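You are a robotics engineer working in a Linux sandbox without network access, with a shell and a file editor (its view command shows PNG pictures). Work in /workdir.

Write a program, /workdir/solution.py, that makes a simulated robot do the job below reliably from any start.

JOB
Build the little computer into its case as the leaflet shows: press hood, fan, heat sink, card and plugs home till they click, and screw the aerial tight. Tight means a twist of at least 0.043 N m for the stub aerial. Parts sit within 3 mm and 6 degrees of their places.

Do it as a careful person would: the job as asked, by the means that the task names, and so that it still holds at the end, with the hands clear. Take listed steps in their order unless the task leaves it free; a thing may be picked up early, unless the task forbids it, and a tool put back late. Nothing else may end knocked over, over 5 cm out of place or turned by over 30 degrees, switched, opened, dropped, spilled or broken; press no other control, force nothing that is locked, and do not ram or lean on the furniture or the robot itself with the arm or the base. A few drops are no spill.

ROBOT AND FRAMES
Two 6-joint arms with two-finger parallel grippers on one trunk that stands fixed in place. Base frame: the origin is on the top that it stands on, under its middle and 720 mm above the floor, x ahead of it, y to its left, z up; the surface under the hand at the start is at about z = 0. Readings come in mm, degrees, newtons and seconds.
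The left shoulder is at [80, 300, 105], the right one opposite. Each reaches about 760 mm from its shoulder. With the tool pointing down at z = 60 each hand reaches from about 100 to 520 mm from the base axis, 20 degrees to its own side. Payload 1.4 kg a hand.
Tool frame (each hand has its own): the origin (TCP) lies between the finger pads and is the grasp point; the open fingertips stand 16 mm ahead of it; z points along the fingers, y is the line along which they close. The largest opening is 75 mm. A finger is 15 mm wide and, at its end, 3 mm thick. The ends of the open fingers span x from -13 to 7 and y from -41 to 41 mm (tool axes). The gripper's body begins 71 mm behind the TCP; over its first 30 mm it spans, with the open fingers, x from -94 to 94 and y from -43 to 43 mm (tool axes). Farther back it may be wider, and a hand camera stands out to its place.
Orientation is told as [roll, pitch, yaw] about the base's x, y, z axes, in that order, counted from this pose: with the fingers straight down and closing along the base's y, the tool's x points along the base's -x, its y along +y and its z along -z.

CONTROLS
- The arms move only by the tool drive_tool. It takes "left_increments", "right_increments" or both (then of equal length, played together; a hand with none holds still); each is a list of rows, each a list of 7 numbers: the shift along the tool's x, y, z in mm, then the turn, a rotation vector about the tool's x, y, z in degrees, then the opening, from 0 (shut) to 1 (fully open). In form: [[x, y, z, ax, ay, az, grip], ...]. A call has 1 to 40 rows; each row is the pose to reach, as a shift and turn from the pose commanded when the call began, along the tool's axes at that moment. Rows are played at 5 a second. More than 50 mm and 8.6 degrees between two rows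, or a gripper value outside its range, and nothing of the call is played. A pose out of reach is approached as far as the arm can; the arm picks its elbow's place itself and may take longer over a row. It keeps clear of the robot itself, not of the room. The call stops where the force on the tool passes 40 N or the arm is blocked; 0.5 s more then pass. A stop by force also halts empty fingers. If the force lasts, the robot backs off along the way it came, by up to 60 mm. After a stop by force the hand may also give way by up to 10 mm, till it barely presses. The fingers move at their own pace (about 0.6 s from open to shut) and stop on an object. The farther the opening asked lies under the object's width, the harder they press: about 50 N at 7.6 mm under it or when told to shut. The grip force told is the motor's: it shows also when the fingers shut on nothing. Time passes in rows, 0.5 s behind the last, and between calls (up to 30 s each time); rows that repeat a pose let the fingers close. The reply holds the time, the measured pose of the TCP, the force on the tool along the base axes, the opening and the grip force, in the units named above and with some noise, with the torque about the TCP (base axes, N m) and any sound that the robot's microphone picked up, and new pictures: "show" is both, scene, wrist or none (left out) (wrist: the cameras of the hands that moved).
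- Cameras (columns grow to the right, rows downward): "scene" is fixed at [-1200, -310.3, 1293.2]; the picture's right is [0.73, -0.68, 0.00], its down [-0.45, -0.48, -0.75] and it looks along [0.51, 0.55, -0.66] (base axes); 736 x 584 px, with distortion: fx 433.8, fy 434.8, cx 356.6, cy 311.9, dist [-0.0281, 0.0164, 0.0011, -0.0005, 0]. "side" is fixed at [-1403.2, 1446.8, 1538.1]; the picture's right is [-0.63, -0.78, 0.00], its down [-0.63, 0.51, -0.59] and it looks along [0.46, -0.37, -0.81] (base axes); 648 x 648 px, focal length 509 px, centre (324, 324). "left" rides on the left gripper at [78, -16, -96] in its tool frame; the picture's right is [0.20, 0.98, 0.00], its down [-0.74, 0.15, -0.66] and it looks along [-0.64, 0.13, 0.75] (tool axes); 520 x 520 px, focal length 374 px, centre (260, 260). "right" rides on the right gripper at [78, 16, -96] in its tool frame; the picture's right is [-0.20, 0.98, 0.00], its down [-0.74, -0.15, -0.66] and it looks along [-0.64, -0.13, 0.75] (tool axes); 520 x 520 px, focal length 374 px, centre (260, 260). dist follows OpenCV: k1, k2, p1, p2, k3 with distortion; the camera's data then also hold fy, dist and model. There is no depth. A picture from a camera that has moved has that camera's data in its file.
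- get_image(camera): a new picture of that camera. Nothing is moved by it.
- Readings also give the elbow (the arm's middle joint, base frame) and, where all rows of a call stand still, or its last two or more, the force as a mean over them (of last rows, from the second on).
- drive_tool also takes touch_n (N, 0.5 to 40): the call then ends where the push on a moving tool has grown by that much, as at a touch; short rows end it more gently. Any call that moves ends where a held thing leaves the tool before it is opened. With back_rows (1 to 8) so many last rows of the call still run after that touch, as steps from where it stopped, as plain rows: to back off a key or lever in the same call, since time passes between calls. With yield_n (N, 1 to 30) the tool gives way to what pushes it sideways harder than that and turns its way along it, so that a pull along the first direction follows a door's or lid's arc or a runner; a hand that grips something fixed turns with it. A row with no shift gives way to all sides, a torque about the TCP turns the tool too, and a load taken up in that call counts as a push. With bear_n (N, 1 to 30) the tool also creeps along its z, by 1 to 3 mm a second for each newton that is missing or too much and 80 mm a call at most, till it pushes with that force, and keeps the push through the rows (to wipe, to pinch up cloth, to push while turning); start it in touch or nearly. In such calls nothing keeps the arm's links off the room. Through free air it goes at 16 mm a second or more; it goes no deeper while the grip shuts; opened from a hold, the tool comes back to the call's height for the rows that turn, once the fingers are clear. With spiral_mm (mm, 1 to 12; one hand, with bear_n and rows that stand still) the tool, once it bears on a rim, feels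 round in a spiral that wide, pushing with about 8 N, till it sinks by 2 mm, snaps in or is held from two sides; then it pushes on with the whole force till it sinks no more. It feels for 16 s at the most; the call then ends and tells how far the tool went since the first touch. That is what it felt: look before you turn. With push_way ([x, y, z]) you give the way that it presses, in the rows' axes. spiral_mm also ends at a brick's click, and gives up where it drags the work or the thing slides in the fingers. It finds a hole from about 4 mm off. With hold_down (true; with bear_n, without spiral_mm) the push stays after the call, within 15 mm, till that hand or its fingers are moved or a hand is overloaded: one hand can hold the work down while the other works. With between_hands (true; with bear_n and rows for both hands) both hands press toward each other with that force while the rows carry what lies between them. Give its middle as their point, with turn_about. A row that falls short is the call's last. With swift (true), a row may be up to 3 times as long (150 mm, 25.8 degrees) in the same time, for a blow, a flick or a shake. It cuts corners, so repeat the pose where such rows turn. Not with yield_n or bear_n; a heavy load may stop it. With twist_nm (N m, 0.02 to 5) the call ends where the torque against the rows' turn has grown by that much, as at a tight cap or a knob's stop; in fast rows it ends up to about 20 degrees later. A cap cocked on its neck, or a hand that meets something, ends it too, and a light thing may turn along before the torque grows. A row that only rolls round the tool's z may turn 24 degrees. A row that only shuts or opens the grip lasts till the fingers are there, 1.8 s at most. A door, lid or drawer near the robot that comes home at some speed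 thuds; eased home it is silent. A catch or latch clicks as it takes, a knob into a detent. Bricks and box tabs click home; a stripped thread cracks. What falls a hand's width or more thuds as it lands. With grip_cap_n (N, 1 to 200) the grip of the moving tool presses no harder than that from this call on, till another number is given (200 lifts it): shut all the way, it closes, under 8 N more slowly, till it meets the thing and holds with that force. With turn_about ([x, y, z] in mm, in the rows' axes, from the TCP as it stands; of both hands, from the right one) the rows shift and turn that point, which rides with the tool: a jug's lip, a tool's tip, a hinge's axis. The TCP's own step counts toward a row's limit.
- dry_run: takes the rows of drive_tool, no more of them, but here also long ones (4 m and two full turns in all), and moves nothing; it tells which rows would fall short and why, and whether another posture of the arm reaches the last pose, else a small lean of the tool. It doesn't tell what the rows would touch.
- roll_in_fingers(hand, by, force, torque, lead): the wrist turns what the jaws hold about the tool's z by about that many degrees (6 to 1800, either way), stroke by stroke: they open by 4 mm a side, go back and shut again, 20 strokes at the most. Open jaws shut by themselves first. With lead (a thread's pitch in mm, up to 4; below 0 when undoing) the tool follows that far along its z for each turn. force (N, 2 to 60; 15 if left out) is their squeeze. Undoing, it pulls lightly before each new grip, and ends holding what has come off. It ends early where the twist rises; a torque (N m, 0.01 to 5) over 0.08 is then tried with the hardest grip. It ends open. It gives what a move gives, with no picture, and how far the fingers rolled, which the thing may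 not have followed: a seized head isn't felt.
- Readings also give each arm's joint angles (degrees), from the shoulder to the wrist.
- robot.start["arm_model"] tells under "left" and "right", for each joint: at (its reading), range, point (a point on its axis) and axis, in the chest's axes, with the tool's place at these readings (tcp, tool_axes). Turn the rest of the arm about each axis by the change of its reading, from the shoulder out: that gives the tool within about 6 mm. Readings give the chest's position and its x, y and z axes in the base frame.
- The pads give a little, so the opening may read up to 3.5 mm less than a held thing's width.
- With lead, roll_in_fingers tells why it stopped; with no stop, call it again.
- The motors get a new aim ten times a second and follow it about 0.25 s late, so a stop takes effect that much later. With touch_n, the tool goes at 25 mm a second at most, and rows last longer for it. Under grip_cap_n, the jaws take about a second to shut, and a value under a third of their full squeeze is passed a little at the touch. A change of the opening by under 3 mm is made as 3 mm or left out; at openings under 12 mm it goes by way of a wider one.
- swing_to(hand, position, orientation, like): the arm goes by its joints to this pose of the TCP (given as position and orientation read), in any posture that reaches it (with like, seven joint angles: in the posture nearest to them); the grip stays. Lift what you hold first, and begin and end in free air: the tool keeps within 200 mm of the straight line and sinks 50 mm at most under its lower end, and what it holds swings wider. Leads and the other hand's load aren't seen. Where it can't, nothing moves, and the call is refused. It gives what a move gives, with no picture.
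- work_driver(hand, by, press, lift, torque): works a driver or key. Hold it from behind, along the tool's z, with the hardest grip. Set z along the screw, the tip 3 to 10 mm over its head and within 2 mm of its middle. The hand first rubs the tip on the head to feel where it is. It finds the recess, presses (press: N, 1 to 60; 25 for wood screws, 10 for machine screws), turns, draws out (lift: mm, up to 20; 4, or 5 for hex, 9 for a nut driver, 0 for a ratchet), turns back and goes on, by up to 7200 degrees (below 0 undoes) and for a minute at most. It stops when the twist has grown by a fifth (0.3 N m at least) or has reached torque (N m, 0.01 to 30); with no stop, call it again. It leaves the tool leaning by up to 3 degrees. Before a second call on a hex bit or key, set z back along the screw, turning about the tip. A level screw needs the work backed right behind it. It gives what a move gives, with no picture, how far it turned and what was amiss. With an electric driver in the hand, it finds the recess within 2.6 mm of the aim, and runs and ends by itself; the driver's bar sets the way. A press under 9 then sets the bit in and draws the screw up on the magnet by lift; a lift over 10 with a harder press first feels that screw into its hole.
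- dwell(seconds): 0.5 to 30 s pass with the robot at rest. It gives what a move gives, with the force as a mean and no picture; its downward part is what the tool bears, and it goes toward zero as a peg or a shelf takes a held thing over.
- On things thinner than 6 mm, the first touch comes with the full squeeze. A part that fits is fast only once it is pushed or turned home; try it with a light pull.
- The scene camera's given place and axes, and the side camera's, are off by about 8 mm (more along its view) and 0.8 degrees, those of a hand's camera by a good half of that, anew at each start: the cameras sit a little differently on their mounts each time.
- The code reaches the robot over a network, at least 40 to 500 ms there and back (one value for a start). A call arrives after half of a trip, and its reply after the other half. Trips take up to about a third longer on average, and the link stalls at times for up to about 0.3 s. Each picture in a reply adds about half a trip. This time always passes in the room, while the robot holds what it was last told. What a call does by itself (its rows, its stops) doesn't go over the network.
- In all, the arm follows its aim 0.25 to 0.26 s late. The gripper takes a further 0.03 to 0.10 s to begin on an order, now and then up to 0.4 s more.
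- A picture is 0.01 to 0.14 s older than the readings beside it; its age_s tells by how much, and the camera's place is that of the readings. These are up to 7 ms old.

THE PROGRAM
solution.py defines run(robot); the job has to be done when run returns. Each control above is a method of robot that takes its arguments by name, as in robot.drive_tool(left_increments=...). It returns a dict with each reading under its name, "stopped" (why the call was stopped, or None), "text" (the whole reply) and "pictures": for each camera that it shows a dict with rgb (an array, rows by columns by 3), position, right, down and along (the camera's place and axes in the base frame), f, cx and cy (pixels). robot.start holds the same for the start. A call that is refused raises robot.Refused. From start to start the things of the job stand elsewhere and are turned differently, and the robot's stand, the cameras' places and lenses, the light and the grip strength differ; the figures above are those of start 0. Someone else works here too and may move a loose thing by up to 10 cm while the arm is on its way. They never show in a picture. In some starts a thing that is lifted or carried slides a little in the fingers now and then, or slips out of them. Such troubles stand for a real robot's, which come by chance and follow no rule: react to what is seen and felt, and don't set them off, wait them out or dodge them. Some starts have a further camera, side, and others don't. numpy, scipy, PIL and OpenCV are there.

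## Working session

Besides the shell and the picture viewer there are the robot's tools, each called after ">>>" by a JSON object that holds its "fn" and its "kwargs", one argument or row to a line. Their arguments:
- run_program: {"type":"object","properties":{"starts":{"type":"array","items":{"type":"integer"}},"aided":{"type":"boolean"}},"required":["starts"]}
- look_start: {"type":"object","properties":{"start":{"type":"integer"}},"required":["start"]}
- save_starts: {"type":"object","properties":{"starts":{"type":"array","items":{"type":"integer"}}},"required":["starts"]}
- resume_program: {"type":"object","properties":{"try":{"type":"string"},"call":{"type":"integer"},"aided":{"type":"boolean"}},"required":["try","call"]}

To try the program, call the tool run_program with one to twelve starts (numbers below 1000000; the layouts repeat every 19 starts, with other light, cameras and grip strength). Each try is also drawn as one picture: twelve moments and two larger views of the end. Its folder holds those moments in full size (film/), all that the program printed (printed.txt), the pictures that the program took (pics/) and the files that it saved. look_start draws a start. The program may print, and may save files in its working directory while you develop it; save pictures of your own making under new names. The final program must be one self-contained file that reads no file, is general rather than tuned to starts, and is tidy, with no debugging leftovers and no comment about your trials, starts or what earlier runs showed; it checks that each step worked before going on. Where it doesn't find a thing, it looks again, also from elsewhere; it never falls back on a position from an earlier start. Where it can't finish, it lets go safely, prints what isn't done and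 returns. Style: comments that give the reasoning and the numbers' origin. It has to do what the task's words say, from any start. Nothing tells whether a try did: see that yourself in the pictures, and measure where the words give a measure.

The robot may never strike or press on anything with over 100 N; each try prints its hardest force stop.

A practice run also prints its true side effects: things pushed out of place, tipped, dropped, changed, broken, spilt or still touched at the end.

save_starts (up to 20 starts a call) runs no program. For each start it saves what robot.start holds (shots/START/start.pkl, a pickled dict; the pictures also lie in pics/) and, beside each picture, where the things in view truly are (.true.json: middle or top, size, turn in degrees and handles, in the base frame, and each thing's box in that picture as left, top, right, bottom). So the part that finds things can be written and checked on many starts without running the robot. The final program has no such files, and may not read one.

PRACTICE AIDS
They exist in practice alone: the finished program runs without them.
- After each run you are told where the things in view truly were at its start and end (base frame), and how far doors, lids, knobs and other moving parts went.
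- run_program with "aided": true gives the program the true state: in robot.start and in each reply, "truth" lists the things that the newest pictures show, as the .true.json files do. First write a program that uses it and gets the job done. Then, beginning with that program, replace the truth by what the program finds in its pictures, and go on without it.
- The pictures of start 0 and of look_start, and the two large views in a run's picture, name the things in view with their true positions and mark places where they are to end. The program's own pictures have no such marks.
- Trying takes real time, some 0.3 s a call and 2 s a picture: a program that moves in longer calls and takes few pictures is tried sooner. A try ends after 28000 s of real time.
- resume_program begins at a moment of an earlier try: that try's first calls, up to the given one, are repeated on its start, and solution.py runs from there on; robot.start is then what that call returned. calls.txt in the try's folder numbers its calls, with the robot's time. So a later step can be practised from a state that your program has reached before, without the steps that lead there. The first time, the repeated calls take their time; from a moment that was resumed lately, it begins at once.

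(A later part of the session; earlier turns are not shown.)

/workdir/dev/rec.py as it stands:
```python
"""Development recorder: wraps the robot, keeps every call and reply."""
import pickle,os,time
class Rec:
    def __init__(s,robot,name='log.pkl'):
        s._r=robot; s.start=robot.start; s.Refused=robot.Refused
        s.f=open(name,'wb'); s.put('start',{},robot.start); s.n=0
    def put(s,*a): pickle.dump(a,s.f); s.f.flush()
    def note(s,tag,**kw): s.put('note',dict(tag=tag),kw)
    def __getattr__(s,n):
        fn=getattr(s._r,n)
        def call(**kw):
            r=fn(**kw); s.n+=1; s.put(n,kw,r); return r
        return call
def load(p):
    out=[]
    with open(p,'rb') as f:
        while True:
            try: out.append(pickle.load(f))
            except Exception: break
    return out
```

```bash
cd /workdir; cat src/p5_find.py src/p6_plan.py
```

```text
# ---------------------------------------------------------------------------------------------
# Finding things. Colours are given as Picture.tint gives them: a mean, and how widely it varies.

TABLE = (0, 0, 0), (0.06, 0.08, 0.7)
GREY = (-0.12, 0.29, -0.3), (0.07, 0.1, 0.45)
DARK = (-0.12, 0.27, -0.6), (0.12, 0.15, 0.6)
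YELLOW = (-0.05, -0.4, 0.3), (0.1, 0.25, 0.5)
PURPLE = (0.06, 0.48, -0.3), (0.12, 0.13, 0.5)
TEAL = (-0.78, 0.27, 0), (0.25, 0.11, 0.7)
COPPER = (0.38, -0.1, -0.1), (0.18, 0.15, 0.6)
ORANGE = (0.55, -0.37, -0.1), (0.17, 0.23, 0.6)
GREEN = (-0.62, -0.08, -0.3), (0.28, 0.22, 0.7)
RED = (0.97, 0.08, -0.3), (0.23, 0.23, 0.7)
WOOD = (0.15, -0.06, 0), (0.07, 0.09, 0.5)


def dots(xs, ys):
    return np.array(list(itertools.product(xs, ys)), float)


def rim(width, depth):
    return np.delete(dots((-width / 2, 0, width / 2), (-depth / 2, 0, depth / 2)), 4, 0)


# How each thing looks from above: a colour, a height, and where at that height it shows.
PATTERNS = {
    "base": ((GREY, 10, rim(134, 84)), (YELLOW, 10, dots((-26.3, 26.3), [-38.5])), (TABLE, 0, rim(175, 125))),
    "holder": ((RED, 66, dots((-33, -23), [-20])), (WOOD, 12, rim(92, 62)), (TABLE, 0, rim(135, 105))),
    "board": ((PURPLE, 2, rim(74, 46)), (TABLE, 0, rim(108, 76))),
    "heat sink": ((COPPER, 16, dots((-6, 0, 6), (-6, 0, 6))), (TABLE, 6, circle(56, 8))),
    "card": ((GREEN, 23, dots((-12, -4, 4, 12), [0])), (DARK, 10, dots((-8, 8), [0])),
             (TABLE, 12, dots((-28, 28), [0])), (TABLE, 12, dots((-10, 10), (-20, 20)))),
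    "hood": ((TEAL, 38, np.r_[dots((-50, 3, 50), (-22, 0, 22)), dots((-35, -18), [18])]), (TABLE, 25, rim(150, 100))),
    "fan": ((ORANGE, 13, circle(9, 4)), (DARK, 15, rim(27, 27)), (TABLE, 6, circle(70, 8))),
}


class Finder(Cell):
    GRID = 2.5    # of the search for a pattern
    FOUND = 0.3   # the least merit of a sighting; other things and the leaflet's drawings stay under it
    # Postures that look down from about 380 mm. The hand hides a third of each picture, so they
    # overlap well; a second round looks from elsewhere. A wall may stand beside the table, so they
    # keep within 150 mm of the shoulder's side, and the outer ones serve only work that lies out there.
    ROUNDS = ([(45, -20, 105, 75, 50, 90), (22, -20, 105, 75, 50, 100), (0, -20, 105, 82, 50, 90), (-15, -20, 105, 82, 70, 90),
               (-15, -30, 112, 82, 70, 110), (60, -20, 105, 82, 130, -110), (30, -30, 112, 82, 110, -110)],
              [(30, -20, 105, 75, 50, 110), (0, -20, 105, 75, 50, 110), (-15, -20, 105, 75, 70, 110),
               (75, -20, 105, 82, 130, -90), (45, -20, 105, 82, 130, -90), (15, -20, 105, 82, 115, -90)])
    OUTER = [(turn, -20, 105, 75, 55, 90) for turn in (-45, -75, -105)]

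    def __init__(self, robot):
        super().__init__(robot)
        self.merits = dict.fromkeys(PATTERNS, 0.0)  # of each thing's best sighting; 0 while it is to be found

    def hosts(self, name):
        """What the part stands on, from the table up."""
        parent = self.belief.parent[name]
        return self.hosts(parent) + [parent] if parent in PARTS else []

    def root(self, name):
        return (self.hosts(name) + [name])[0]

    def lose(self, name):
        self.merits[self.root(name)] = 0.0
        return Missing(f"the {self.root(name)} is not where it was")

    def match_pattern(self, side, picture, name):
        """How well a thing's pattern fits somewhere on the table (0 to 1), and where."""
        eye = self.belief.where(side + " eye")
        centre = eye[:2, 3] - eye[:2, 2] * eye[2, 3] / eye[2, 2]
        steps, pad = self.GRID * np.arange(-170, 171), 46
        places = centre + np.stack(np.meshgrid(steps, steps, indexing="ij"), -1)
        size, layers, best = len(steps) - 2 * pad, [], (0.0, None)
        for colour, height, points in PATTERNS[name]:
            seen = carry(inv(eye), np.dstack([places, np.full(places.shape[:2], height)]))
            layers.append((picture.sample(picture.likeness(colour), picture.project(seen)) * picture.inside(seen), points))
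        for yaw in range(0, 360 // len(PARTS[name].turns), 10):
            total = 1
            for layer, points in layers:
                shifts = np.round(points @ flat(yaw=yaw)[:2, :2].T / self.GRID).astype(int) + pad
                total = total * sum(layer[i:i + size, j:j + size] for i, j in shifts) / len(points)
            i, j = np.unravel_index(total.argmax(), total.shape)
            if total[i, j] > best[0]:
                best = total[i, j], flat(*places[i + pad, j + pad], 0, yaw)
        return best[0] ** (1 / len(layers)), best[1]

    def sight(self, side, picture, name):
        """Looks for a thing anywhere in the picture, by colour first and then by its edges."""
        belief, shape, eye = self.belief, PARTS[name].shape, side + " eye"
        likeness, guess = self.match_pattern(side, picture, name)
        if likeness < 0.45:
            return
        # The guess lies on the right ray whatever the camera's error: only distance and tilt are in doubt.
        table, slopes = belief.relative(eye, "table")
        slopes, at = adjoint(inv(guess)) @ slopes, table @ guess
        doubt, ray = np.diag(slopes @ belief.cov @ slopes.T), np.r_[unit(inv(at)[:3, 3]), 0, 0, 0]
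        cov = np.diag([16, 16, 0.1, doubt[3], doubt[4], (300 / shape.radius) ** 2]) + 1.5 * doubt[2] * np.outer(ray, ray)
        others = self.hiders(side, name)[-1:] + [(PARTS[rider].shape, at @ belief.relative(name, rider)[0], 3)
                                                for rider in self.known() if name in self.hosts(rider)]
        turns = HALVES if name in ("hood", "board") else (0,)  # their patterns hardly tell their ends apart
        fit = max((picture.search(shape, at @ flat(yaw=turn), cov, others) for turn in turns), key=lambda fit: fit.score)
        merit, same = likeness * fit.score, False
        print(f"   sight {name} {likeness:.2f} {fit.score:.2f}", (belief.where(eye) @ fit.at)[:3, 3].round())  #D
        if merit < self.FOUND:
            return
        if self.merits[name]:
            seen = min((fit.at @ flat(yaw=turn) for turn in PARTS[name].turns), key=lambda m: abs(diff(table @ belief.where(name), m)[5]))
            apart = diff(table @ belief.where(name), seen)
            same = norm(apart[:2]) < 12 + 3.5 * np.sqrt(doubt[0] + doubt[1]) and abs(apart[5]) < 20
        if same:
            fit = picture.fit(shape, seen, seen, cov, others, (1, 0.8))
        elif merit > self.merits[name]:
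            self.stand_on_table(name, inv(table) @ fit.at, 60)
        else:
            return
        belief.learn(eye, name, fit, 2 * self.floor_of(name, fit.at))
        self.merits[name] = max(self.merits[name], merit)

    def stand_on_table(self, name, at, doubt):
        yaw = np.degrees(np.arctan2(at[1, 0], at[0, 0]))
        self.belief.put(name, "table", flat(*at[:2, 3], 0, yaw), (doubt, doubt, 0.3, 0.15, 0.15, doubt / 2))
        for plug, place in IN_HOLDER.items():
            if name == "holder" and plug not in self.belief.parent:
                self.belief.put(plug, "holder", flat(*place), (0.5, 0.5, 0.3, 0.7, 0.7, 1.5))

    def wanted(self):
        """The things that stand on the table by themselves, or are thought to."""
        return [name for name in PATTERNS if self.belief.parent.get(name, "table") == "table"]

    def sweep(self, side, postures):
        """Looks for the things from each posture; returns what map_clutter needs of each view."""
        views = []
        self.park(OTHER[side])
        for joints in np.array(postures, float):
            self.travel(side, joints, grip=0, show="wrist")
            picture = self.picture(side)
            self.robot.note("survey", side=side)  #D
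            views.append((side, self.arms[side].joints, Lens(self.arms[side].reply["pictures"][side]), picture.bare()))
            for name in self.wanted():
                self.sight(side, picture, name)
        return views

    def survey(self):
        """Sweeps both hand cameras over the table, to find the things and the room between them."""
        views = []
        self.merits = {name: min(merit, self.FOUND) for name, merit in self.merits.items()}
        for postures in self.ROUNDS:
            views += self.sweep("left", postures) + self.sweep("right", postures)
            aside = self.belief.where("base")[1, 3] if self.merits["base"] else 0
            if abs(aside) > 200:
                views += self.sweep("left" if aside > 0 else "right", self.OUTER)
            if all(self.merits[name] for name in self.wanted()):
                break
        self.map_clutter(views)

    def map_clutter(self, views):
        """Wherever no view shows bare table and no known thing stands, something else does. It is
        taken to rise from its rim as steeply as the leaflets on their stands."""
        floor = np.dstack([self.MAP, np.zeros(self.MAP.shape[:2])])
        votes = np.zeros(self.MAP.shape[:2])
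        for side, joints, lens, mask in views:
            mount, on_hand = self.belief.local[side + " eye"], carry(inv(self.belief.tool_at(side, joints)), floor)
            seen = carry(inv(mount), on_hand)
            in_view = lens.inside(seen)
            in_view[in_view] = ~hand_shape(0).hides(mount[:3, 3], on_hand[in_view], 4)
            # Each thing hides some table behind it, so a view of bare table counts for more.
            votes += in_view * (3.0 * lens.sample(mask, lens.project(seen), cv2.INTER_NEAREST) - 1)
        bare = np.uint8(votes > 0)
        for name in self.known():
            outline = cv2.convexHull(np.int32(np.transpose(self.cells(carry(self.belief.where(name), PARTS[name].shape.sparse))[::-1])))
            cv2.fillConvexPoly(bare, outline, 1)
            cv2.polylines(bare, [outline], True, 1, 5)
        covered = cv2.morphologyEx(1 - bare, cv2.MORPH_OPEN, np.ones((2, 2)))
        # The leaflets stand well ahead and face the robot: all along their sides they rise with x from their foot.
        rows = np.arange(len(covered))[:, None]
        foot = np.maximum.accumulate(np.where(cv2.morphologyEx(covered, cv2.MORPH_OPEN, np.ones((25, 25))), 0, rows))
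        depth = 5 * np.maximum(cv2.distanceTransform(covered, cv2.DIST_L2, 3), (rows - foot) * (self.MAP[foot, 0, 0] > 250))
        self.clutter = np.where(covered, np.minimum(20 + 1.3 * depth, 200), -np.inf)


# ---------------------------------------------------------------------------------------------
# Choosing a hand and a hold.

@dataclass(eq=False)
class Hold:
    side: str
    grasp: np.ndarray  # the tool in the part's frame
    width: float
    lean: float = 0.0  # from upright, about the line along which the fingers close


@dataclass
class Plan:
    merit: float
    hold: Hold
    host: str         # what the part is put on ...
    seat: np.ndarray  # ... and where


class Planner(Finder):
    EASY = 12.0   # the slack that leaves nothing to wish for, where a part has to be lined up
    SPARE = 14    # how much wider than a part the fingers open to take it
    HOVER = 4.5   # how far over its pins, socket or stud a part is lined up
    LEANING = 0.2  # the ease that a degree of lean costs, in taking and again in pressing
    # A closer look may change the joints' angles by up to this much; the arm should have room for most of it.
    SWAY = np.array([(a, 0, 0, 0, b, 0) for a in (1.3, -1.3) for b in (2.5, -2.5)]
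                    + [(0, 1.3, 2, 2.5, 0, 0), (0, -1.3, 2, 2.5, 0, 0), (0, 1.3, -2, -2.5, 0, 0)])

    def __init__(self, robot):
        super().__init__(robot)
        self.hold = None  # the last one that was taken
        self.failed = []  # the holds that went wrong with the present part

    def holds(self, part):
        # Beyond 35 degrees of lean the gripper's body or its camera would come down on the table.
        for side, (x, y, z, yaw, width), flip, lean in itertools.product(self.arms, part.holds, HALVES, (0, 10, -10, 20, -20, 28, -28, 35, -35)):
            # A leaning finger's end dips by half its width times the sine.
            tips = flat(x, y, z + 6.3 * abs(np.sin(np.radians(lean))), yaw + flip)
            yield Hold(side, tips @ DOWN @ pose(turn=(0, lean, 0)) @ pose(-TIPS), width, abs(lean))

    def blame(self, hold):
        """What speaks against a hold because it, or one like it, has gone wrong."""
        return sum(np.interp(norm(diff(old.grasp, hold.grasp)[3:]), (0, 40), (7, 0)) for old in self.failed if old.side == hold.side)

    def ease(self, part, hold, at, rise, spare, enough=6.0):
        """How well the hand stands with the part at this pose, and rise over it: 0 at best, and minus
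        infinity where it cannot. It wants enough slack in each joint (degrees) and half as much room (mm)."""
        arm, tool, least = self.arms[hold.side], at @ hold.grasp, enough
        for up in (rise, 0):
            joints = self.belief.joints_for(hold.side, raised(tool, up))
            least = min(least, arm.slack(joints) - 1)
            if least <= 0:
                return -np.inf
        least = min(least, (158 - joints[2]) / 3)  # a tightly folded arm is near its own stand
        hands = [hand_shape(min(round(hold.width + more), 75)) for more in (0, spare)]
        least = min(least, 2 * min(gap(hand, tool, *other, 8) for other in self.obstacles([part.name]) for hand in hands) - 1)
        # The map takes shadows for things too, so it only speaks against a pose, and rules none out.
        return least - enough - 0.4 * max(self.intrusion(carry(tool, hands[1].sparse)) + 8, 0) if least > 0 else -np.inf

    def is_loose(self, part):
        return self.belief.parent[part.name] == "table"

    def clearing(self, part, hold):
        """How far the hand must rise from a hold for its fingers to be 8 mm over the part's top."""
        return part.shape.high[2] + 8 - carry(hold.grasp, TIPS)[2]

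    def gets_there(self, hold, at, rise, slant, sway):
        """Asks the arm whether it can come to work on a part at this pose, and from rise over it.
        Only the arm knows how near it comes to its own stand, the mast and the other arm."""
        side, arm, goal = hold.side, self.arms[hold.side], at @ hold.grasp

        def passes(stops, way=()):
            return arm.passes([arm.forward(q) for q in arm.through([arm.aimed()] + stops, 150, 25) + list(way)])

        try:
            top, hover = self.above(side, goal, rise, slant), self.reach(side, raised(goal, rise, slant), 25, 5)
            way = np.vstack([hover, hover + sway * self.SWAY, self.reach(side, goal) + sway * self.SWAY])
            way = np.clip(way, arm.limits[0] + 1, arm.limits[1] - 1)
            # A route takes long to find, so first the straight way is tried, if it is open.
            return (passes([top], way) or not passes([top])) and passes(self.route(side, top), way)
        except Trouble:
            return False

    def takes(self, part):
        """The holds by which the part can be taken as it stands, with their merits, the best first."""
        if part.name in self.held.values():
            return [(0.0, Hold(self.hold.side, inv(self.belief.local[part.name]), self.hold.width))]
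        at = self.belief.where(part.name)
        takes = [(self.ease(part, hold, at, 20, self.SPARE) - self.LEANING * hold.lean - self.blame(hold), hold) for hold in self.holds(part)]
        return sorted((take for take in takes if take[0] > -np.inf), key=lambda take: -take[0])

    def seatings(self, part, takes):
        """The plans that put the part in its place by one of these holds, the best first."""
        plans = []
        for (merit, hold), turn in itertools.product(takes, part.turns):
            seat = flat(*part.seat, turn)
            ease = self.ease(part, hold, self.belief.where(part.host) @ seat, part.clear, 6, self.EASY)
            if ease > -np.inf:
                plans.append(Plan(merit + ease - self.LEANING * hold.lean, hold, part.host, seat))
        return sorted(plans, key=lambda plan: -plan.merit)

    def free_spots(self, part):
        """Poses on the table with 15 mm of bare table round the part, the nearest first."""
        here, things = self.belief.where(part.name), self.obstacles([part.name])
        # Only between the other things is there sure to be table; a wall has its colour too.
        ys = [self.belief.where(name)[1, 3] for name in self.known()]
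        spots = dots(range(120, 461, 30), np.arange(min(ys) - 30, max(ys) + 31, 30))
        spots = spots[norm(np.abs(spots) - (60, 300)) > 170]
        size = part.shape.high - part.shape.low + 30
        floor = level(dots(*(np.linspace(-s / 2, s / 2, int(s / 8) + 2) for s in size[:2])), (0, 0), 0)
        for spot, yaw in itertools.product(spots[np.argsort(norm(spots - here[:2, 3]))], range(0, 360 // len(part.turns), 30)):
            at = flat(*spot, 0, yaw)
            if self.intrusion(carry(at, floor)) < 0 and all(gap(part.shape, at, *other, 20) >= 20 for other in things):
                yield at

    def relays(self, part, firsts, seconds):
        """Plans that set the part down where it can be taken anew for its place, each with that
        second hold. They come as the spots do, the easy ones at once and the others at the end."""
        others = []
        for at in self.free_spots(part) if firsts and seconds else ():
            puts = [(self.ease(part, hold, at, 25, 7), merit, hold) for merit, hold in firsts]
            for (put, merit, hold), second in itertools.product([put for put in puts if put[0] > -5], seconds):
                take = self.ease(part, second.hold, at, 20, self.SPARE)
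                total = merit + put + take + second.merit
                if total > firsts[0][0] + seconds[0].merit - 1:
                    yield Plan(total, hold, "table", at), second.hold
                elif take > -5:
                    others.append((Plan(total, hold, "table", at), second.hold))
        yield from sorted(others, key=lambda other: -other[0].merit)

    def best_plan(self, part, sway):
        """A wrist rolls only 118 degrees each way, so a part that fits one way round may have
        to be set down and taken again; that is also worth it for much more ease."""
        @functools.cache
        def can_take(hold):
            return self.held[hold.side] or self.gets_there(hold, self.belief.where(part.name), self.clearing(part, hold), self.is_loose(part), sway)

        def can_put(plan):
            return self.gets_there(plan.hold, self.belief.where(plan.host) @ plan.seat, part.clear, False, sway)

        takes = self.takes(part)
        direct = next((plan for plan in self.seatings(part, takes) if can_take(plan.hold) and can_put(plan)), None)
        if part.name in IN_HOLDER or direct and direct.merit > -10:
            return direct
        firsts = list(itertools.islice((take for take in takes if can_take(take[1])), 3))
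        seconds = self.seatings(part, [(-self.LEANING * hold.lean, hold) for hold in self.holds(part)]) if firsts else []
        for relay, second in itertools.islice(self.relays(part, firsts, list(itertools.islice(filter(can_put, seconds), 4))), 40):
            if direct and relay.merit < direct.merit + 4:
                break
            if can_put(relay) and self.gets_there(second, relay.seat, self.clearing(part, second), True, sway):
                return relay
        return direct

    def choose(self, part):
        for side in self.arms:
            self.park(side)
        best = None
        for sway, cost in ((0.7, 0), (0.35, 3), (0.1, 7)):
            plan = self.best_plan(part, sway)
            if plan and (not best or plan.merit - cost > best.merit):
                best = Plan(plan.merit - cost, plan.hold, plan.host, plan.seat)
                print("SWAY", sway)  #D
            if best and best.merit > -12 - cost:
                break
        if best:
            return best
        raise Missing(f"no hand can bring the {part.name} to its place")
```

```bash
cd /workdir; cat src/p7_job.py
```

```text
# ---------------------------------------------------------------------------------------------
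# The job.

class Job(Planner):
    # Where to aim in turn, in the tool's x and y, if a part that looks lined up does not go in.
    # Its place in the fingers is least sure along x, toward the camera.
    ASIDES = ((0, 0), (0, 0), (1, 0), (-1, 0), (0, 0.9), (0, -0.9), (1.9, 0), (-1.9, 0), (1, 1), (-1, -1), (1, -1), (-1, 1))

    def __init__(self, robot):
        super().__init__(robot)
        self.origin = None  # a plan that puts the held part back
        self.tight = False

    def top_of(self, name):
        return carry(self.belief.where(name), PARTS[name].shape.sparse)[:, 2].max()

    def seat_of(self, plan):
        return self.belief.where(plan.host) @ plan.seat

    def over(self, side, goal, rise, slant=False, **options):
        self.park(OTHER[side])
        self.travel(side, self.above(side, goal, rise, slant), show="wrist", **options)

    def behold(self, side, name):
        """Measures a part and what it stands on; one of the two must be seen."""
        names = self.hosts(name) + [name]
        if len(self.look(side, *names)) == len(names):
            raise self.lose(name)

    # --- Taking a part.

    def straddle(self, part, hold):
        """Brings the open fingers down on both sides of the part."""
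        side, arm, belief = hold.side, self.arms[hold.side], self.belief
        # The fingers line up just over the part's top, where a landing's swing touches nothing.
        rise, slant, hindered = self.clearing(part, hold), self.is_loose(part), 0
        self.over(side, belief.where(part.name) @ hold.grasp, rise, slant, grip=(hold.width + self.SPARE) / WIDEST)
        for i in range(10):
            self.behold(side, part.name)
            hover = self.reach(side, raised(belief.where(part.name) @ hold.grasp, rise, slant), lean=25, margin=5)
            error = diff(belief.tool_at(side, hover), belief.where(side))
            print("  hover", error.round(2), arm.surprise.round(2))  #D
            if norm(error[:2]) > 1.8 + 0.2 * i or abs(error[2]) > 3 + 0.2 * i or norm(error[3:]) > 1.8 + 0.2 * i:
                self.land(side, hover, slant, show="wrist")
                continue
            for j in range(3):
                self.glide(side, belief.where(part.name) @ hold.grasp, show="wrist")
                self.behold(side, part.name)
                error = diff(belief.where(part.name) @ hold.grasp, belief.where(side))
                print("  down", error.round(2), arm.surprise.round(2), arm.reply[side + "_ft_force"])  #D
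                if norm(error[:2]) < 2.6 + 0.4 * j + 0.1 * i and abs(error[2]) < 2.5 + 0.6 * j and norm(error[3:]) < 4:
                    return
                if norm(error[:3]) > (5 if j else 8) or abs(error[1]) > 5:  # the hand stands on something
                    hindered += 1
                    break
            self.withdraw(side, part.name)
            if hindered > 1:
                break
        raise Trouble(f"the fingers do not get round the {part.name}")

    def check_grip(self, side):
        """The pads give, so the opening reads up to 3.5 mm less than the part's width."""
        opening = self.arms[side].opening
        if not self.hold.width - 4.2 < opening < self.hold.width + 2:
            raise Trouble(f"the fingers stand {opening} mm apart, for a part of {self.hold.width}")

    def pick(self, part, hold):
        side, arm, belief = hold.side, self.arms[hold.side], self.belief
        self.hold = hold
        self.straddle(part, hold)
        self.origin = Plan(0, hold, belief.parent[part.name], belief.local[part.name])
        arm.drive([arm.aim] * 2, grip=0, grip_cap_n=200, show="wrist")
        self.check_grip(side)
        belief.attach(part.name, side)
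        self.held[side] = part.name
        self.stir(part.name, self.CLOSING)
        self.look(side, part.name)
        self.glide(side, raised(belief.where(side), 25, self.origin.host == "table"), show="wrist")
        self.check_grip(side)
        self.look(side, part.name)
        print("  lifted", arm.opening, diff(inv(hold.grasp), belief.local[part.name]).round(2), arm.surprise.round(2))  #D

    def stir(self, name, spread):
        self.belief.loosen(name, self.in_fingers(name, spread))
        self.stirred.add(name)

    # --- Putting it in.

    def offset(self, part, plan):
        """Looks how far the part is from its seat, in the seat's axes."""
        side, around = plan.hold.side, [self.root(plan.host)]
        around += [name for name in ("board", "hood") if name in self.seated and around[0] == "base"]
        if self.held[side]:
            self.check_grip(side)
        missing = self.look(side, *around, part.name)
        if set(around) <= set(missing):
            raise self.lose(around[0])
        error = diff(self.seat_of(plan), self.belief.where(part.name))
        print("  offset", part.name, error.round(2), missing, self.arms[side].surprise.round(2), self.arms[side].reply[side + "_ft_force"], self.arms[side].reply["time_s"])  #D
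        return error

    def line_up(self, part, plan, aside):
        """Brings the held part to hang where the shoulder alone will swing it onto its place, and
        returns its height. Each landing scatters by about 0.6 mm, so it is repeated until one is good."""
        side, arm, belief = plan.hold.side, self.arms[plan.hold.side], self.belief
        for i in range(14):
            error, local = self.offset(part, plan), belief.local[part.name]
            goal = flat(*belief.where(side)[:2, :2] @ aside) @ self.seat_of(plan) @ flat(z=part.lead)
            miss = diff(goal, belief.tool_at(side, arm.swing(arm.joints, local[:3, 3], error[2] - part.lead)) @ local)
            if part.turns == ROUND:
                miss[5] = 0
            print("  miss", miss.round(2))  #D
            if norm(miss[:2]) < part.play + 0.05 * i and abs(error[2] - part.lead - self.HOVER) < 3 and norm(miss[3:]) < 1.2 + 0.08 * i:
                return error[2]
            # The first landing at a new place may be 5 mm off, so it keeps clear of everything.
            if error[2] > part.clear - 5 and (error[2] > part.clear + 6 or norm(error[:2]) > 2.5 + norm(aside) or arm.push() > 6):
                joints = self.reach(side, flat(z=part.clear - part.lead) @ goal @ inv(local))
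            else:
                joints = arm.swing(self.reach(side, goal @ inv(local)), local[:3, 3], -self.HOVER)
            self.land(side, joints, show="wrist")
        raise Trouble(f"the {part.name} does not come to hang over its place")

    def touched(self, plan):
        """A touch may shift the base or the holder on the table, and the part in the fingers."""
        if plan.host != "table":
            self.belief.loosen(self.root(plan.host), (0.3, 0.3, 0.02, 0.02, 0.02, 0.2))
        self.stir(self.held[plan.hold.side], self.PRESSED)

    def dip(self, plan, drop):
        """Lowers the held part by the shoulder alone: several joints would not keep in step. Where
        it meets something, each mm that is left over presses with about 0.7 N."""
        side, arm = plan.hold.side, self.arms[plan.hold.side]
        rows = [arm.swing(arm.aimed(), self.foot(side), d) for d in np.linspace(0, drop, int(drop / 3) + 2)[1:]]
        self.bear(side, rows + rows[-1:] * 2, show="wrist")
        self.touched(plan)

    def lower(self, plan, height):
        """Sinks the held part to this height over its seat at 20 mm a second, and lets it bear with about 4 N."""
        side, arm = plan.hold.side, self.arms[plan.hold.side]
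        local = self.belief.local[self.held[side]]
        rows = self.line_to(side, flat(z=height - 1) @ self.seat_of(plan) @ inv(local), 4)
        self.bear(side, rows + [rows[-1] + arm.load(rows[-1], local[:3, 3], 3)] * 3, show="wrist")
        self.touched(plan)

    def press(self, plan):
        """Presses the held part straight down, harder and harder, until something clicks.
        Push fits need up to 24 N; the gears' give costs a tenth of what is asked."""
        side, arm = plan.hold.side, self.arms[plan.hold.side]
        clicks, start = arm.clicks, arm.joints
        for low, high in ((4, 20), (20, 27), (27, 34)):
            loads = [arm.load(start, self.foot(side), force) for force in (*np.linspace(low, high, 5)[1:], high, high)]
            self.bear(side, [start + load + arm.LAG * np.clip(load, -1, 1) for load in loads])
            print("  press", high, arm.reply[side + "_ft_force"], (arm.joints - start).round(1))  #D
            if arm.clicks > clicks or arm.reply["stopped"]:
                break
        self.touched(plan)

    def relax(self, side):
        """Takes the push off, or the hand would plunge when it lets go."""
        for _ in range(3):
            self.bear(side, [self.arms[side].joints] * 2, show="wrist")
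            print("  relaxed", self.arms[side].reply[side + "_ft_force"])  #D
            if self.arms[side].push() < 6:
                break

    def insert(self, part, plan):
        """Puts the held part on its pins, socket or stud, and presses it till it clicks."""
        side, arm, belief = plan.hold.side, self.arms[plan.hold.side], self.belief
        snaps, rest = (part.clicks, part.rest) if plan.host == part.host else (False, 0)
        self.over(side, self.seat_of(plan) @ inv(belief.local[part.name]), part.clear)
        clicks = arm.clicks
        for aside in np.array(self.ASIDES):
            height = self.line_up(part, plan, aside)
            self.dip(plan, height - part.lead + 6)
            error = self.offset(part, plan)
            print("  DIPPED", part.name, aside, error.round(1))  #D
            if error[2] < part.caught and norm(error[:2]) < 2.5:
                if part.lead > 6 and error[2] > rest + 1.5:
                    self.lower(plan, rest)
                if snaps and arm.clicks == clicks:
                    self.press(plan)
                self.relax(side)
                error = self.offset(part, plan)
                if arm.clicks > clicks if snaps else error[2] < rest + 2:
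                    return
            print("RETRY", part.name)  #D
            self.glide(side, flat(z=part.lead + self.HOVER + 3 - error[2]) @ belief.where(side), show="wrist")
        raise Trouble(f"the {part.name} does not go in")

    # --- Letting go.

    def withdraw(self, side, name):
        """Draws the open fingers up clear of the part."""
        tool = self.belief.where(side)
        self.glide(side, raised(tool, self.top_of(name) + 15 - carry(tool, TIPS)[2], self.is_loose(PARTS[name])), show="wrist")

    def release(self, side, host):
        arm, belief, name = self.arms[side], self.belief, self.held[side]
        belief.attach(name, host)
        belief.loosen(name, self.play_of(name) / 4)
        self.held[side] = None
        arm.drive([arm.aim] * 2, grip=(self.hold.width + 7) / WIDEST)
        self.withdraw(side, name)

    def settle(self, part, plan):
        """Lets go of a part that is home, and looks that it stays there."""
        self.release(plan.hold.side, part.host)
        error = self.offset(part, plan) - np.eye(6)[2] * part.rest
        if norm(error[:3]) > 3 or norm(error[3:5 if part.turns == ROUND else 6]) > 6:
            raise Trouble(f"the {part.name} sits {norm(error[:3]):.1f} mm and {norm(error[3:]):.1f} degrees off")
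        self.belief.put(part.name, part.host, plan.seat @ flat(z=part.rest), (0.3, 0.3, 0.2, 0.3, 0.3, 0.4))
        self.seated.append(part.name)

    def stand(self, part, plan):
        """Brings the held part down on the table."""
        side, belief = plan.hold.side, self.belief
        self.over(side, self.seat_of(plan) @ inv(belief.local[part.name]), 25)
        for height in (25, 14):
            self.check_grip(side)
            self.look(side, part.name)
            self.land(side, self.reach(side, flat(z=height) @ self.seat_of(plan) @ inv(belief.local[part.name])), show="wrist")
        # With nothing else in view the table's height is in doubt by some mm, so the part is felt down.
        for depth in (2, 6, 10):
            self.lower(plan, -depth)
            print("  set down", depth, diff(self.seat_of(plan), belief.where(part.name)).round(1), self.arms[side].push())  #D
            if diff(self.seat_of(plan), belief.where(part.name))[2] > -depth:
                break
        self.relax(side)

    def set_down(self, part, plan):
        """Leaves the held part on the table, or back in the holder."""
        (self.stand if plan.host == "table" else self.insert)(part, plan)
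        self.release(plan.hold.side, plan.host)
        if plan.host == "table":
            self.stand_on_table(part.name, self.belief.where(part.name), 5)

    # --- The aerial.

    def round_aerial(self, side, yaw):
        return Hold(side, flat(0, 0, PARTS["aerial"].holds[0][2] + 2, yaw) @ DOWN @ pose(-TIPS), 10.8)

    def stroke_room(self):
        """The hand, and the yaws from and to which it can best turn round the aerial: up to 160 degrees."""
        at, options = self.belief.where("aerial"), []
        for side in self.arms:
            eases = [self.ease(PARTS["aerial"], self.round_aerial(side, yaw), at, 0, self.SPARE, self.EASY) for yaw in range(0, 360, 20)] * 2
            for first, count in itertools.product(range(18), range(2, 9)):
                least = min(eases[first:first + count + 1])
                if least > -np.inf:
                    options.append((count + least / 4, side, 20 * (first + count), 20 * first))
        if not options:
            raise Trouble("no hand can turn round the aerial")
        return max(options)[1:]

    def stroke(self, side, grasps, squeeze):
        """One stroke clockwise with a light push, and back with open fingers. Returns the twist at
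        its end; with no squeeze, that is the wrist's own friction."""
        arm, belief = self.arms[side], self.belief
        poses = [belief.where("aerial") @ grasp for grasp in grasps]
        if squeeze:
            arm.drive([arm.aim] * 2, grip=0, grip_cap_n=squeeze)
            self.check_grip(side)
        self.bear(side, [row + arm.load(row, TIPS, 3 * bool(squeeze)) for row in self.rows_through(side, poses[1:])])
        twist = arm.reply[side + "_wrist_torque"][2]
        print("  stroke", squeeze, twist, arm.opening, arm.reply[side + "_ft_force"])  #D
        self.bear(side, [arm.joints])
        arm.drive([arm.aim] * 2, grip=(self.hold.width + 11) / WIDEST)
        rows = self.rows_through(side, poses[-2::-1])
        self.play(side, rows[:1], rows[1:] + rows[-1:] * 3, show="wrist")
        belief.loosen("aerial", (0.1, 0.1, 0.4, 0.3, 0.3, 0))
        self.look(side, "base", "hood", "aerial")
        print("  back", diff(poses[0], belief.where(side)).round(1), arm.surprise.round(2), belief.local["aerial"][:3, 3].round(1))  #D
        return twist

    def screw(self):
        """Turns the aerial down stroke by stroke; its thread has three turns. The fingers limit the
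        twist: squeezing with about 24 N they slip on it at some 0.12 N m, far under what strips it."""
        side, start, end = self.stroke_room()
        grasps = [self.round_aerial(side, yaw).grasp for yaw in np.linspace(start, end, int(np.ceil((start - end) / 7)) + 1)]
        self.hold = self.round_aerial(side, start)
        self.straddle(PARTS["aerial"], self.hold)
        friction, twists = self.stroke(side, grasps, 0), []
        for turned in range(0, 7 * 360, start - end):
            twists.append(self.stroke(side, grasps, 20 if turned < 5 * 360 else 40) - friction)
            # The reading scatters by 0.015 N m: two strokes must show well over the 0.043 that is asked.
            if len(twists) > 1 and min(twists[-2:]) > 0.075:
                self.tight = True
                break
        self.withdraw(side, "aerial")
        print("SCREWED", turned, friction, np.round(twists, 2))  #D
        if not self.tight:
            raise Trouble("the aerial does not get tight")

    # --- From the first look to the last.

    def begin(self):
        for side in self.arms:
            self.see_fingers(side, self.picture(side))
        for side in self.arms:
            self.play(side, [self.PARKED])
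        self.survey()
        self.robot.mark(self, "surveyed")  #D

    def advance(self, part):
        """Brings one part from wherever it is into its place."""
        for name in self.wanted():
            if not self.merits[name] and name in ("base", "holder" if part.name in IN_HOLDER else part.name):
                raise Missing(f"the {name} is nowhere to be seen")
        for _ in range(3):
            if part.name in self.seated:
                break
            plan = self.choose(part)
            print("PLAN", part.name, plan.hold.side, plan.hold.width, plan.hold.lean, plan.host, round(plan.merit, 1))  #D
            if part.name not in self.held.values():
                self.pick(part, plan.hold)
                self.robot.mark(self, part.name[:4] + "_picked")  #D
            if plan.host == "table":
                self.set_down(part, plan)
            else:
                self.insert(part, plan)
                self.settle(part, plan)
                self.robot.mark(self, part.name[:4] + "_done")  #D
        if part.name not in self.seated:
            raise Trouble(f"the {part.name} finds no place to be taken from")
        if part.name == "aerial":
            self.screw()

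    def recover(self, keep):
        """Gets the hands out of trouble: up into free air, and empty unless they keep their load."""
        for side, arm in self.arms.items():
            name = self.held[side]
            arm.steady()
            if name:
                arm.drive([arm.aim] * 3)  # fingers that have lost their part take a moment to shut
                if arm.opening < self.hold.width - 4.2:
                    self.dropped(side)
            elif self.hold and self.hold.side == side and arm.grip < 0.01 < arm.opening - 1:
                arm.drive([arm.aim] * 2, grip=(self.hold.width + self.SPARE) / WIDEST)
            tool = self.belief.where(side)
            if tool[2, 3] < 135:
                self.play(side, self.leg(side, arm.joints, 140))
            if self.held[side] and not keep:
                self.set_down(PARTS[name], self.origin)

    def dropped(self, side):
        name, self.held[side] = self.held[side], None
        self.stand_on_table(name, self.belief.where(name), 60)
        self.merits[name] = 0.0
        self.robot.mark(self, "dropped")  #D

    def install(self, part):
        self.hold, self.failed, trouble = None, [], None
        for _ in range(6):
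            try:
                if trouble:
                    self.recover(keep=isinstance(trouble, Missing))
                    if isinstance(trouble, Missing) or not all(self.merits.values()):
                        self.survey()
                return self.advance(part)
            except Trouble as new:
                print(f"Trouble with the {part.name}: {new}.")
                trouble = new
                if self.hold and not isinstance(new, Missing):
                    self.failed.append(self.hold)
        raise Trouble(f"the {part.name} has failed six times")

    def finish(self):
        """Leaves the hands empty and clear, as far as that can be done safely."""
        for action in (lambda: self.recover(keep=False), lambda: self.park("left"), lambda: self.park("right")):
            try:
                action()
            except Trouble as trouble:
                print(f"While clearing the hands: {trouble}.")


def run(robot):
    job = Job(robot)
    parts = [part for part in PARTS.values() if part.host]
    try:
        job.begin()
        for part in parts:
            job.install(part)
    except Trouble as trouble:
        print(f"Giving up: {trouble}.")
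    job.finish()
    undone = [f"the {part.name} is not in its place" for part in parts if part.name not in job.seated]
    undone += [] if job.tight else ["the aerial is not tight"]
    print("Not done: " + "; ".join(undone) + "." if undone else "Done: all parts are in, and the aerial is tight.")
```

```bash
cd /workdir; cat dev/hooks.py dev/build.py dev/ed.py dev/rp.py; cat solution.py; ls dev; ls runs | tail -30
```

```text
"""Development hooks: logs, overlays, truth-based finding."""
import sys,os,time,pickle; sys.path.insert(0,'/workdir/dev')
import main
from viz import *
from rec import Rec
REAL=sys.stdout
def quiet(): sys.stdout=open('verbose.txt','w',buffering=1)
def say(*a,**k): print(*a); print(*a,file=REAL,flush=True,**k)
TRUE={'base':'case base','holder':'plug holder','board':'computer board','heat sink':'heat sink','card':'servo card','hood':'case hood','fan':'cooling fan','aerial':'stub aerial','receiver':'trackball receiver','stick':'memory stick'}
def extra(r): return [l for l in r['text'].split('\n') if not l.startswith(('left_','right_','chest','time','head','stops so far')) and 'joints allow' not in l and 'mean force' not in l]
def truth_of(r,name):
    for t in r.get('truth') or []:
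        if t['name']==TRUE[name]: return t
class Log(Rec):
    def __getattr__(s,n):
        fn=Rec.__getattr__(s,n)
        def call(**kw):
            r=fn(**kw); s.last=r if 'time_s' in r else s.__dict__.get('last',r); s.dry=r['text'] if n=='dry_run' else s.__dict__.get('dry'); e=extra(r) if 'text' in r else []
            if (e and n not in('get_image','dry_run')) or r.get('stopped'): print(f'   [{s.n} {n} t={r.get("time_s")}]',r.get('stopped'),e,flush=True)
            return r
        return call
def install(job):
    os.makedirs('ov',exist_ok=True)
    cls=type(job); see0=cls.see; look0=cls.look
    def see(self,side,picture,name,*a,**k):
        t=time.process_time(); before=self.belief.local[name]
        ok=see0(self,side,picture,name,*a,**k); _,fit,others,at=self.last
        print(f'   see {self.robot.n} {name} {fit.score:.2f} px {fit.pixels:.0f} innov',diff(at,fit.at) if fit.score else None,'own',diff(before,self.belief.local[name]),f'{time.process_time()-t:.2f}s','' if ok else 'FAIL',flush=True)
        self._items.append((PARTS[name].shape,fit.at if fit.score else at,others)); self._txt+=f'\n{name} {fit.score:.2f}'; self._pic=picture
        self.robot.note('fit',name=name,side=side,at=fit.at,score=fit.score,info=fit.info,joints=self.arms[side].joints,world=self.belief.where(name))
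        return ok
    def look(self,side,*names,**k):
        self._items=[]; self._txt=f'{self.robot.n}'
        out=look0(self,side,*names,**k)
        if self._items: cv2.imwrite(f'ov/{self.robot.n:03d}.jpg',draw(self._pic,self._items,size=760,text=self._txt,pad=25),[1,92])
        return out
    cls.see=see; cls.look=look; job._items=[]; job._txt=''
def save(job,tag):
    rob=job.robot; job.robot=None
    rep={}
    for h,a in job.arms.items(): a.robot=None; rep[h]=a.reply; a.reply=None
    st={k:v for k,v in job.__dict__.items() if k not in('last','_items','_pic')}
    pickle.dump(st,open(f'state_{rob.n:03d}_{tag}.pkl','wb'))
    job.robot=rob
    for h,a in job.arms.items(): a.robot=rob; a.reply=rep[h]
    print('STATE',rob.n,tag,'t',rob.last.get('time_s'),'cpu',round(time.process_time(),1),flush=True)
def restore(robot,path):
    job=Job.__new__(Job); job.__dict__.update(pickle.load(open(path,'rb'))); job.robot=robot
    robot.n=int(os.path.basename(path).split('_')[1])
    for a in job.arms.values():
        a.robot=robot; a.reply=dict(robot.start); a.reply['pictures']={}
    robot.last=robot.start
    return job
class Stop(Exception): pass
STOP_AT=('dropped',)
def mark(self,job,tag):
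    save(job,tag)
    if tag in STOP_AT: raise Stop
Log.mark=mark
def summary():
    L=open('verbose.txt').read().split('\n')
    n=lambda k: sum(l.lstrip().startswith(k) for l in L)
    out=[l[:150] for l in L if l.startswith(('Trouble','Giving','While','Not done','Done'))]
    print('plans',*[l.split()[-5][0]+l.split()[-1]+('T' if 'table' in l else '') for l in L if l.startswith('PLAN')],'| retry',*[l[6:10] for l in L if l.startswith('RETRY')],'| wide',*[l.split()[1][:4] for l in L if l.lstrip().startswith('WIDE')],'|',*out,file=REAL)
def dev_run(robot):
    quiet(); robot=Log(robot)
    job0=main.Job.__init__
    def init(self,r): job0(self,r); install(self)
    main.Job.__init__=init
    try: main.run(robot)
    except Stop: print('Giving up: stopped for development')
    finally:
        print('END',robot.n,robot.last.get('time_s'),time.process_time(),flush=True); summary()
"""python build.py [dev|final]"""
import glob,sys
src=''.join(open(f).read() for f in sorted(glob.glob('/workdir/src/p*.py')))
open('/workdir/dev/main.py','w').write(src)
mode=sys.argv[1] if len(sys.argv)>1 else ''
if mode=='final':
    open('/workdir/solution.py','w').write(''.join(l for l in src.splitlines(True) if not l.rstrip().endswith('#D')))
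if mode=='dev':
    open('/workdir/solution.py','w').write("import sys; sys.path.insert(0,'/workdir/dev')\nfrom hooks import dev_run as run\n")
def sub(f,a,b,c=1):
    f='/workdir/'+f; s=open(f).read(); assert a in s,(f,a); open(f,'w').write(s.replace(a,b,c))
def cut(f,a,b,new):
    """replace from a up to (not including) b; b None = end"""
    f='/workdir/'+f; s=open(f).read(); i=s.index(a); j=len(s) if b is None else s.index(b,i+1); open(f,'w').write(s[:i]+new+s[j:])
import sys,pickle,os; sys.path.insert(0,'/workdir/dev')
from viz import *; from rec import load
import main
def calls(run):
    L=load(f'/workdir/runs/{run}/log.pkl'); return [None]+[e for e in L[1:] if e[0]!='note'],L
def state(run,fn):
    job=Job.__new__(Job); job.__dict__.update(pickle.load(open(f'/workdir/runs/{run}/{fn}','rb'))); return job
def feed(job,side,rep):
    job.arms[side].read(rep); return job.picture(side)
import sys; sys.path.insert(0,'/workdir/dev')
from hooks import dev_run as run
__pycache__
_e.py
_t.py
_t2.py
arm0.py
ba.py
ba_case base.pkl
ba_case hood.pkl
ba_computer board.pkl
ba_cooling fan.pkl
ba_heat sink.pkl
ba_plug holder.pkl
ba_servo card.pkl
build.py
crops.py
ed.py
feas.py
fing.pkl
fing.py
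fits.py
hooks.py
kerr.py
kerr2.py
kin.py
lag.py
lay.txt
m1.py
main.py
old_p6.txt
ovs.py
pm.py
probe.py
probe2.py
rec.py
rp.py
shape.py
sheet.py
stiff.py
surveys
sv.py
viz.py
022_start1
023_start0
023_start1
024_start0
024_start1
025_start76
025_start77
025_start79
025_start82
025_start83
025_start84
025_start85
025_start87
025_start88
025_start89
025_start91
025_start92
026_start88
027_start200
027_start201
027_start202
027_start203
027_start204
027_start205
027_start206
027_start207
027_start208
027_start209
027_start210
027_start211
```

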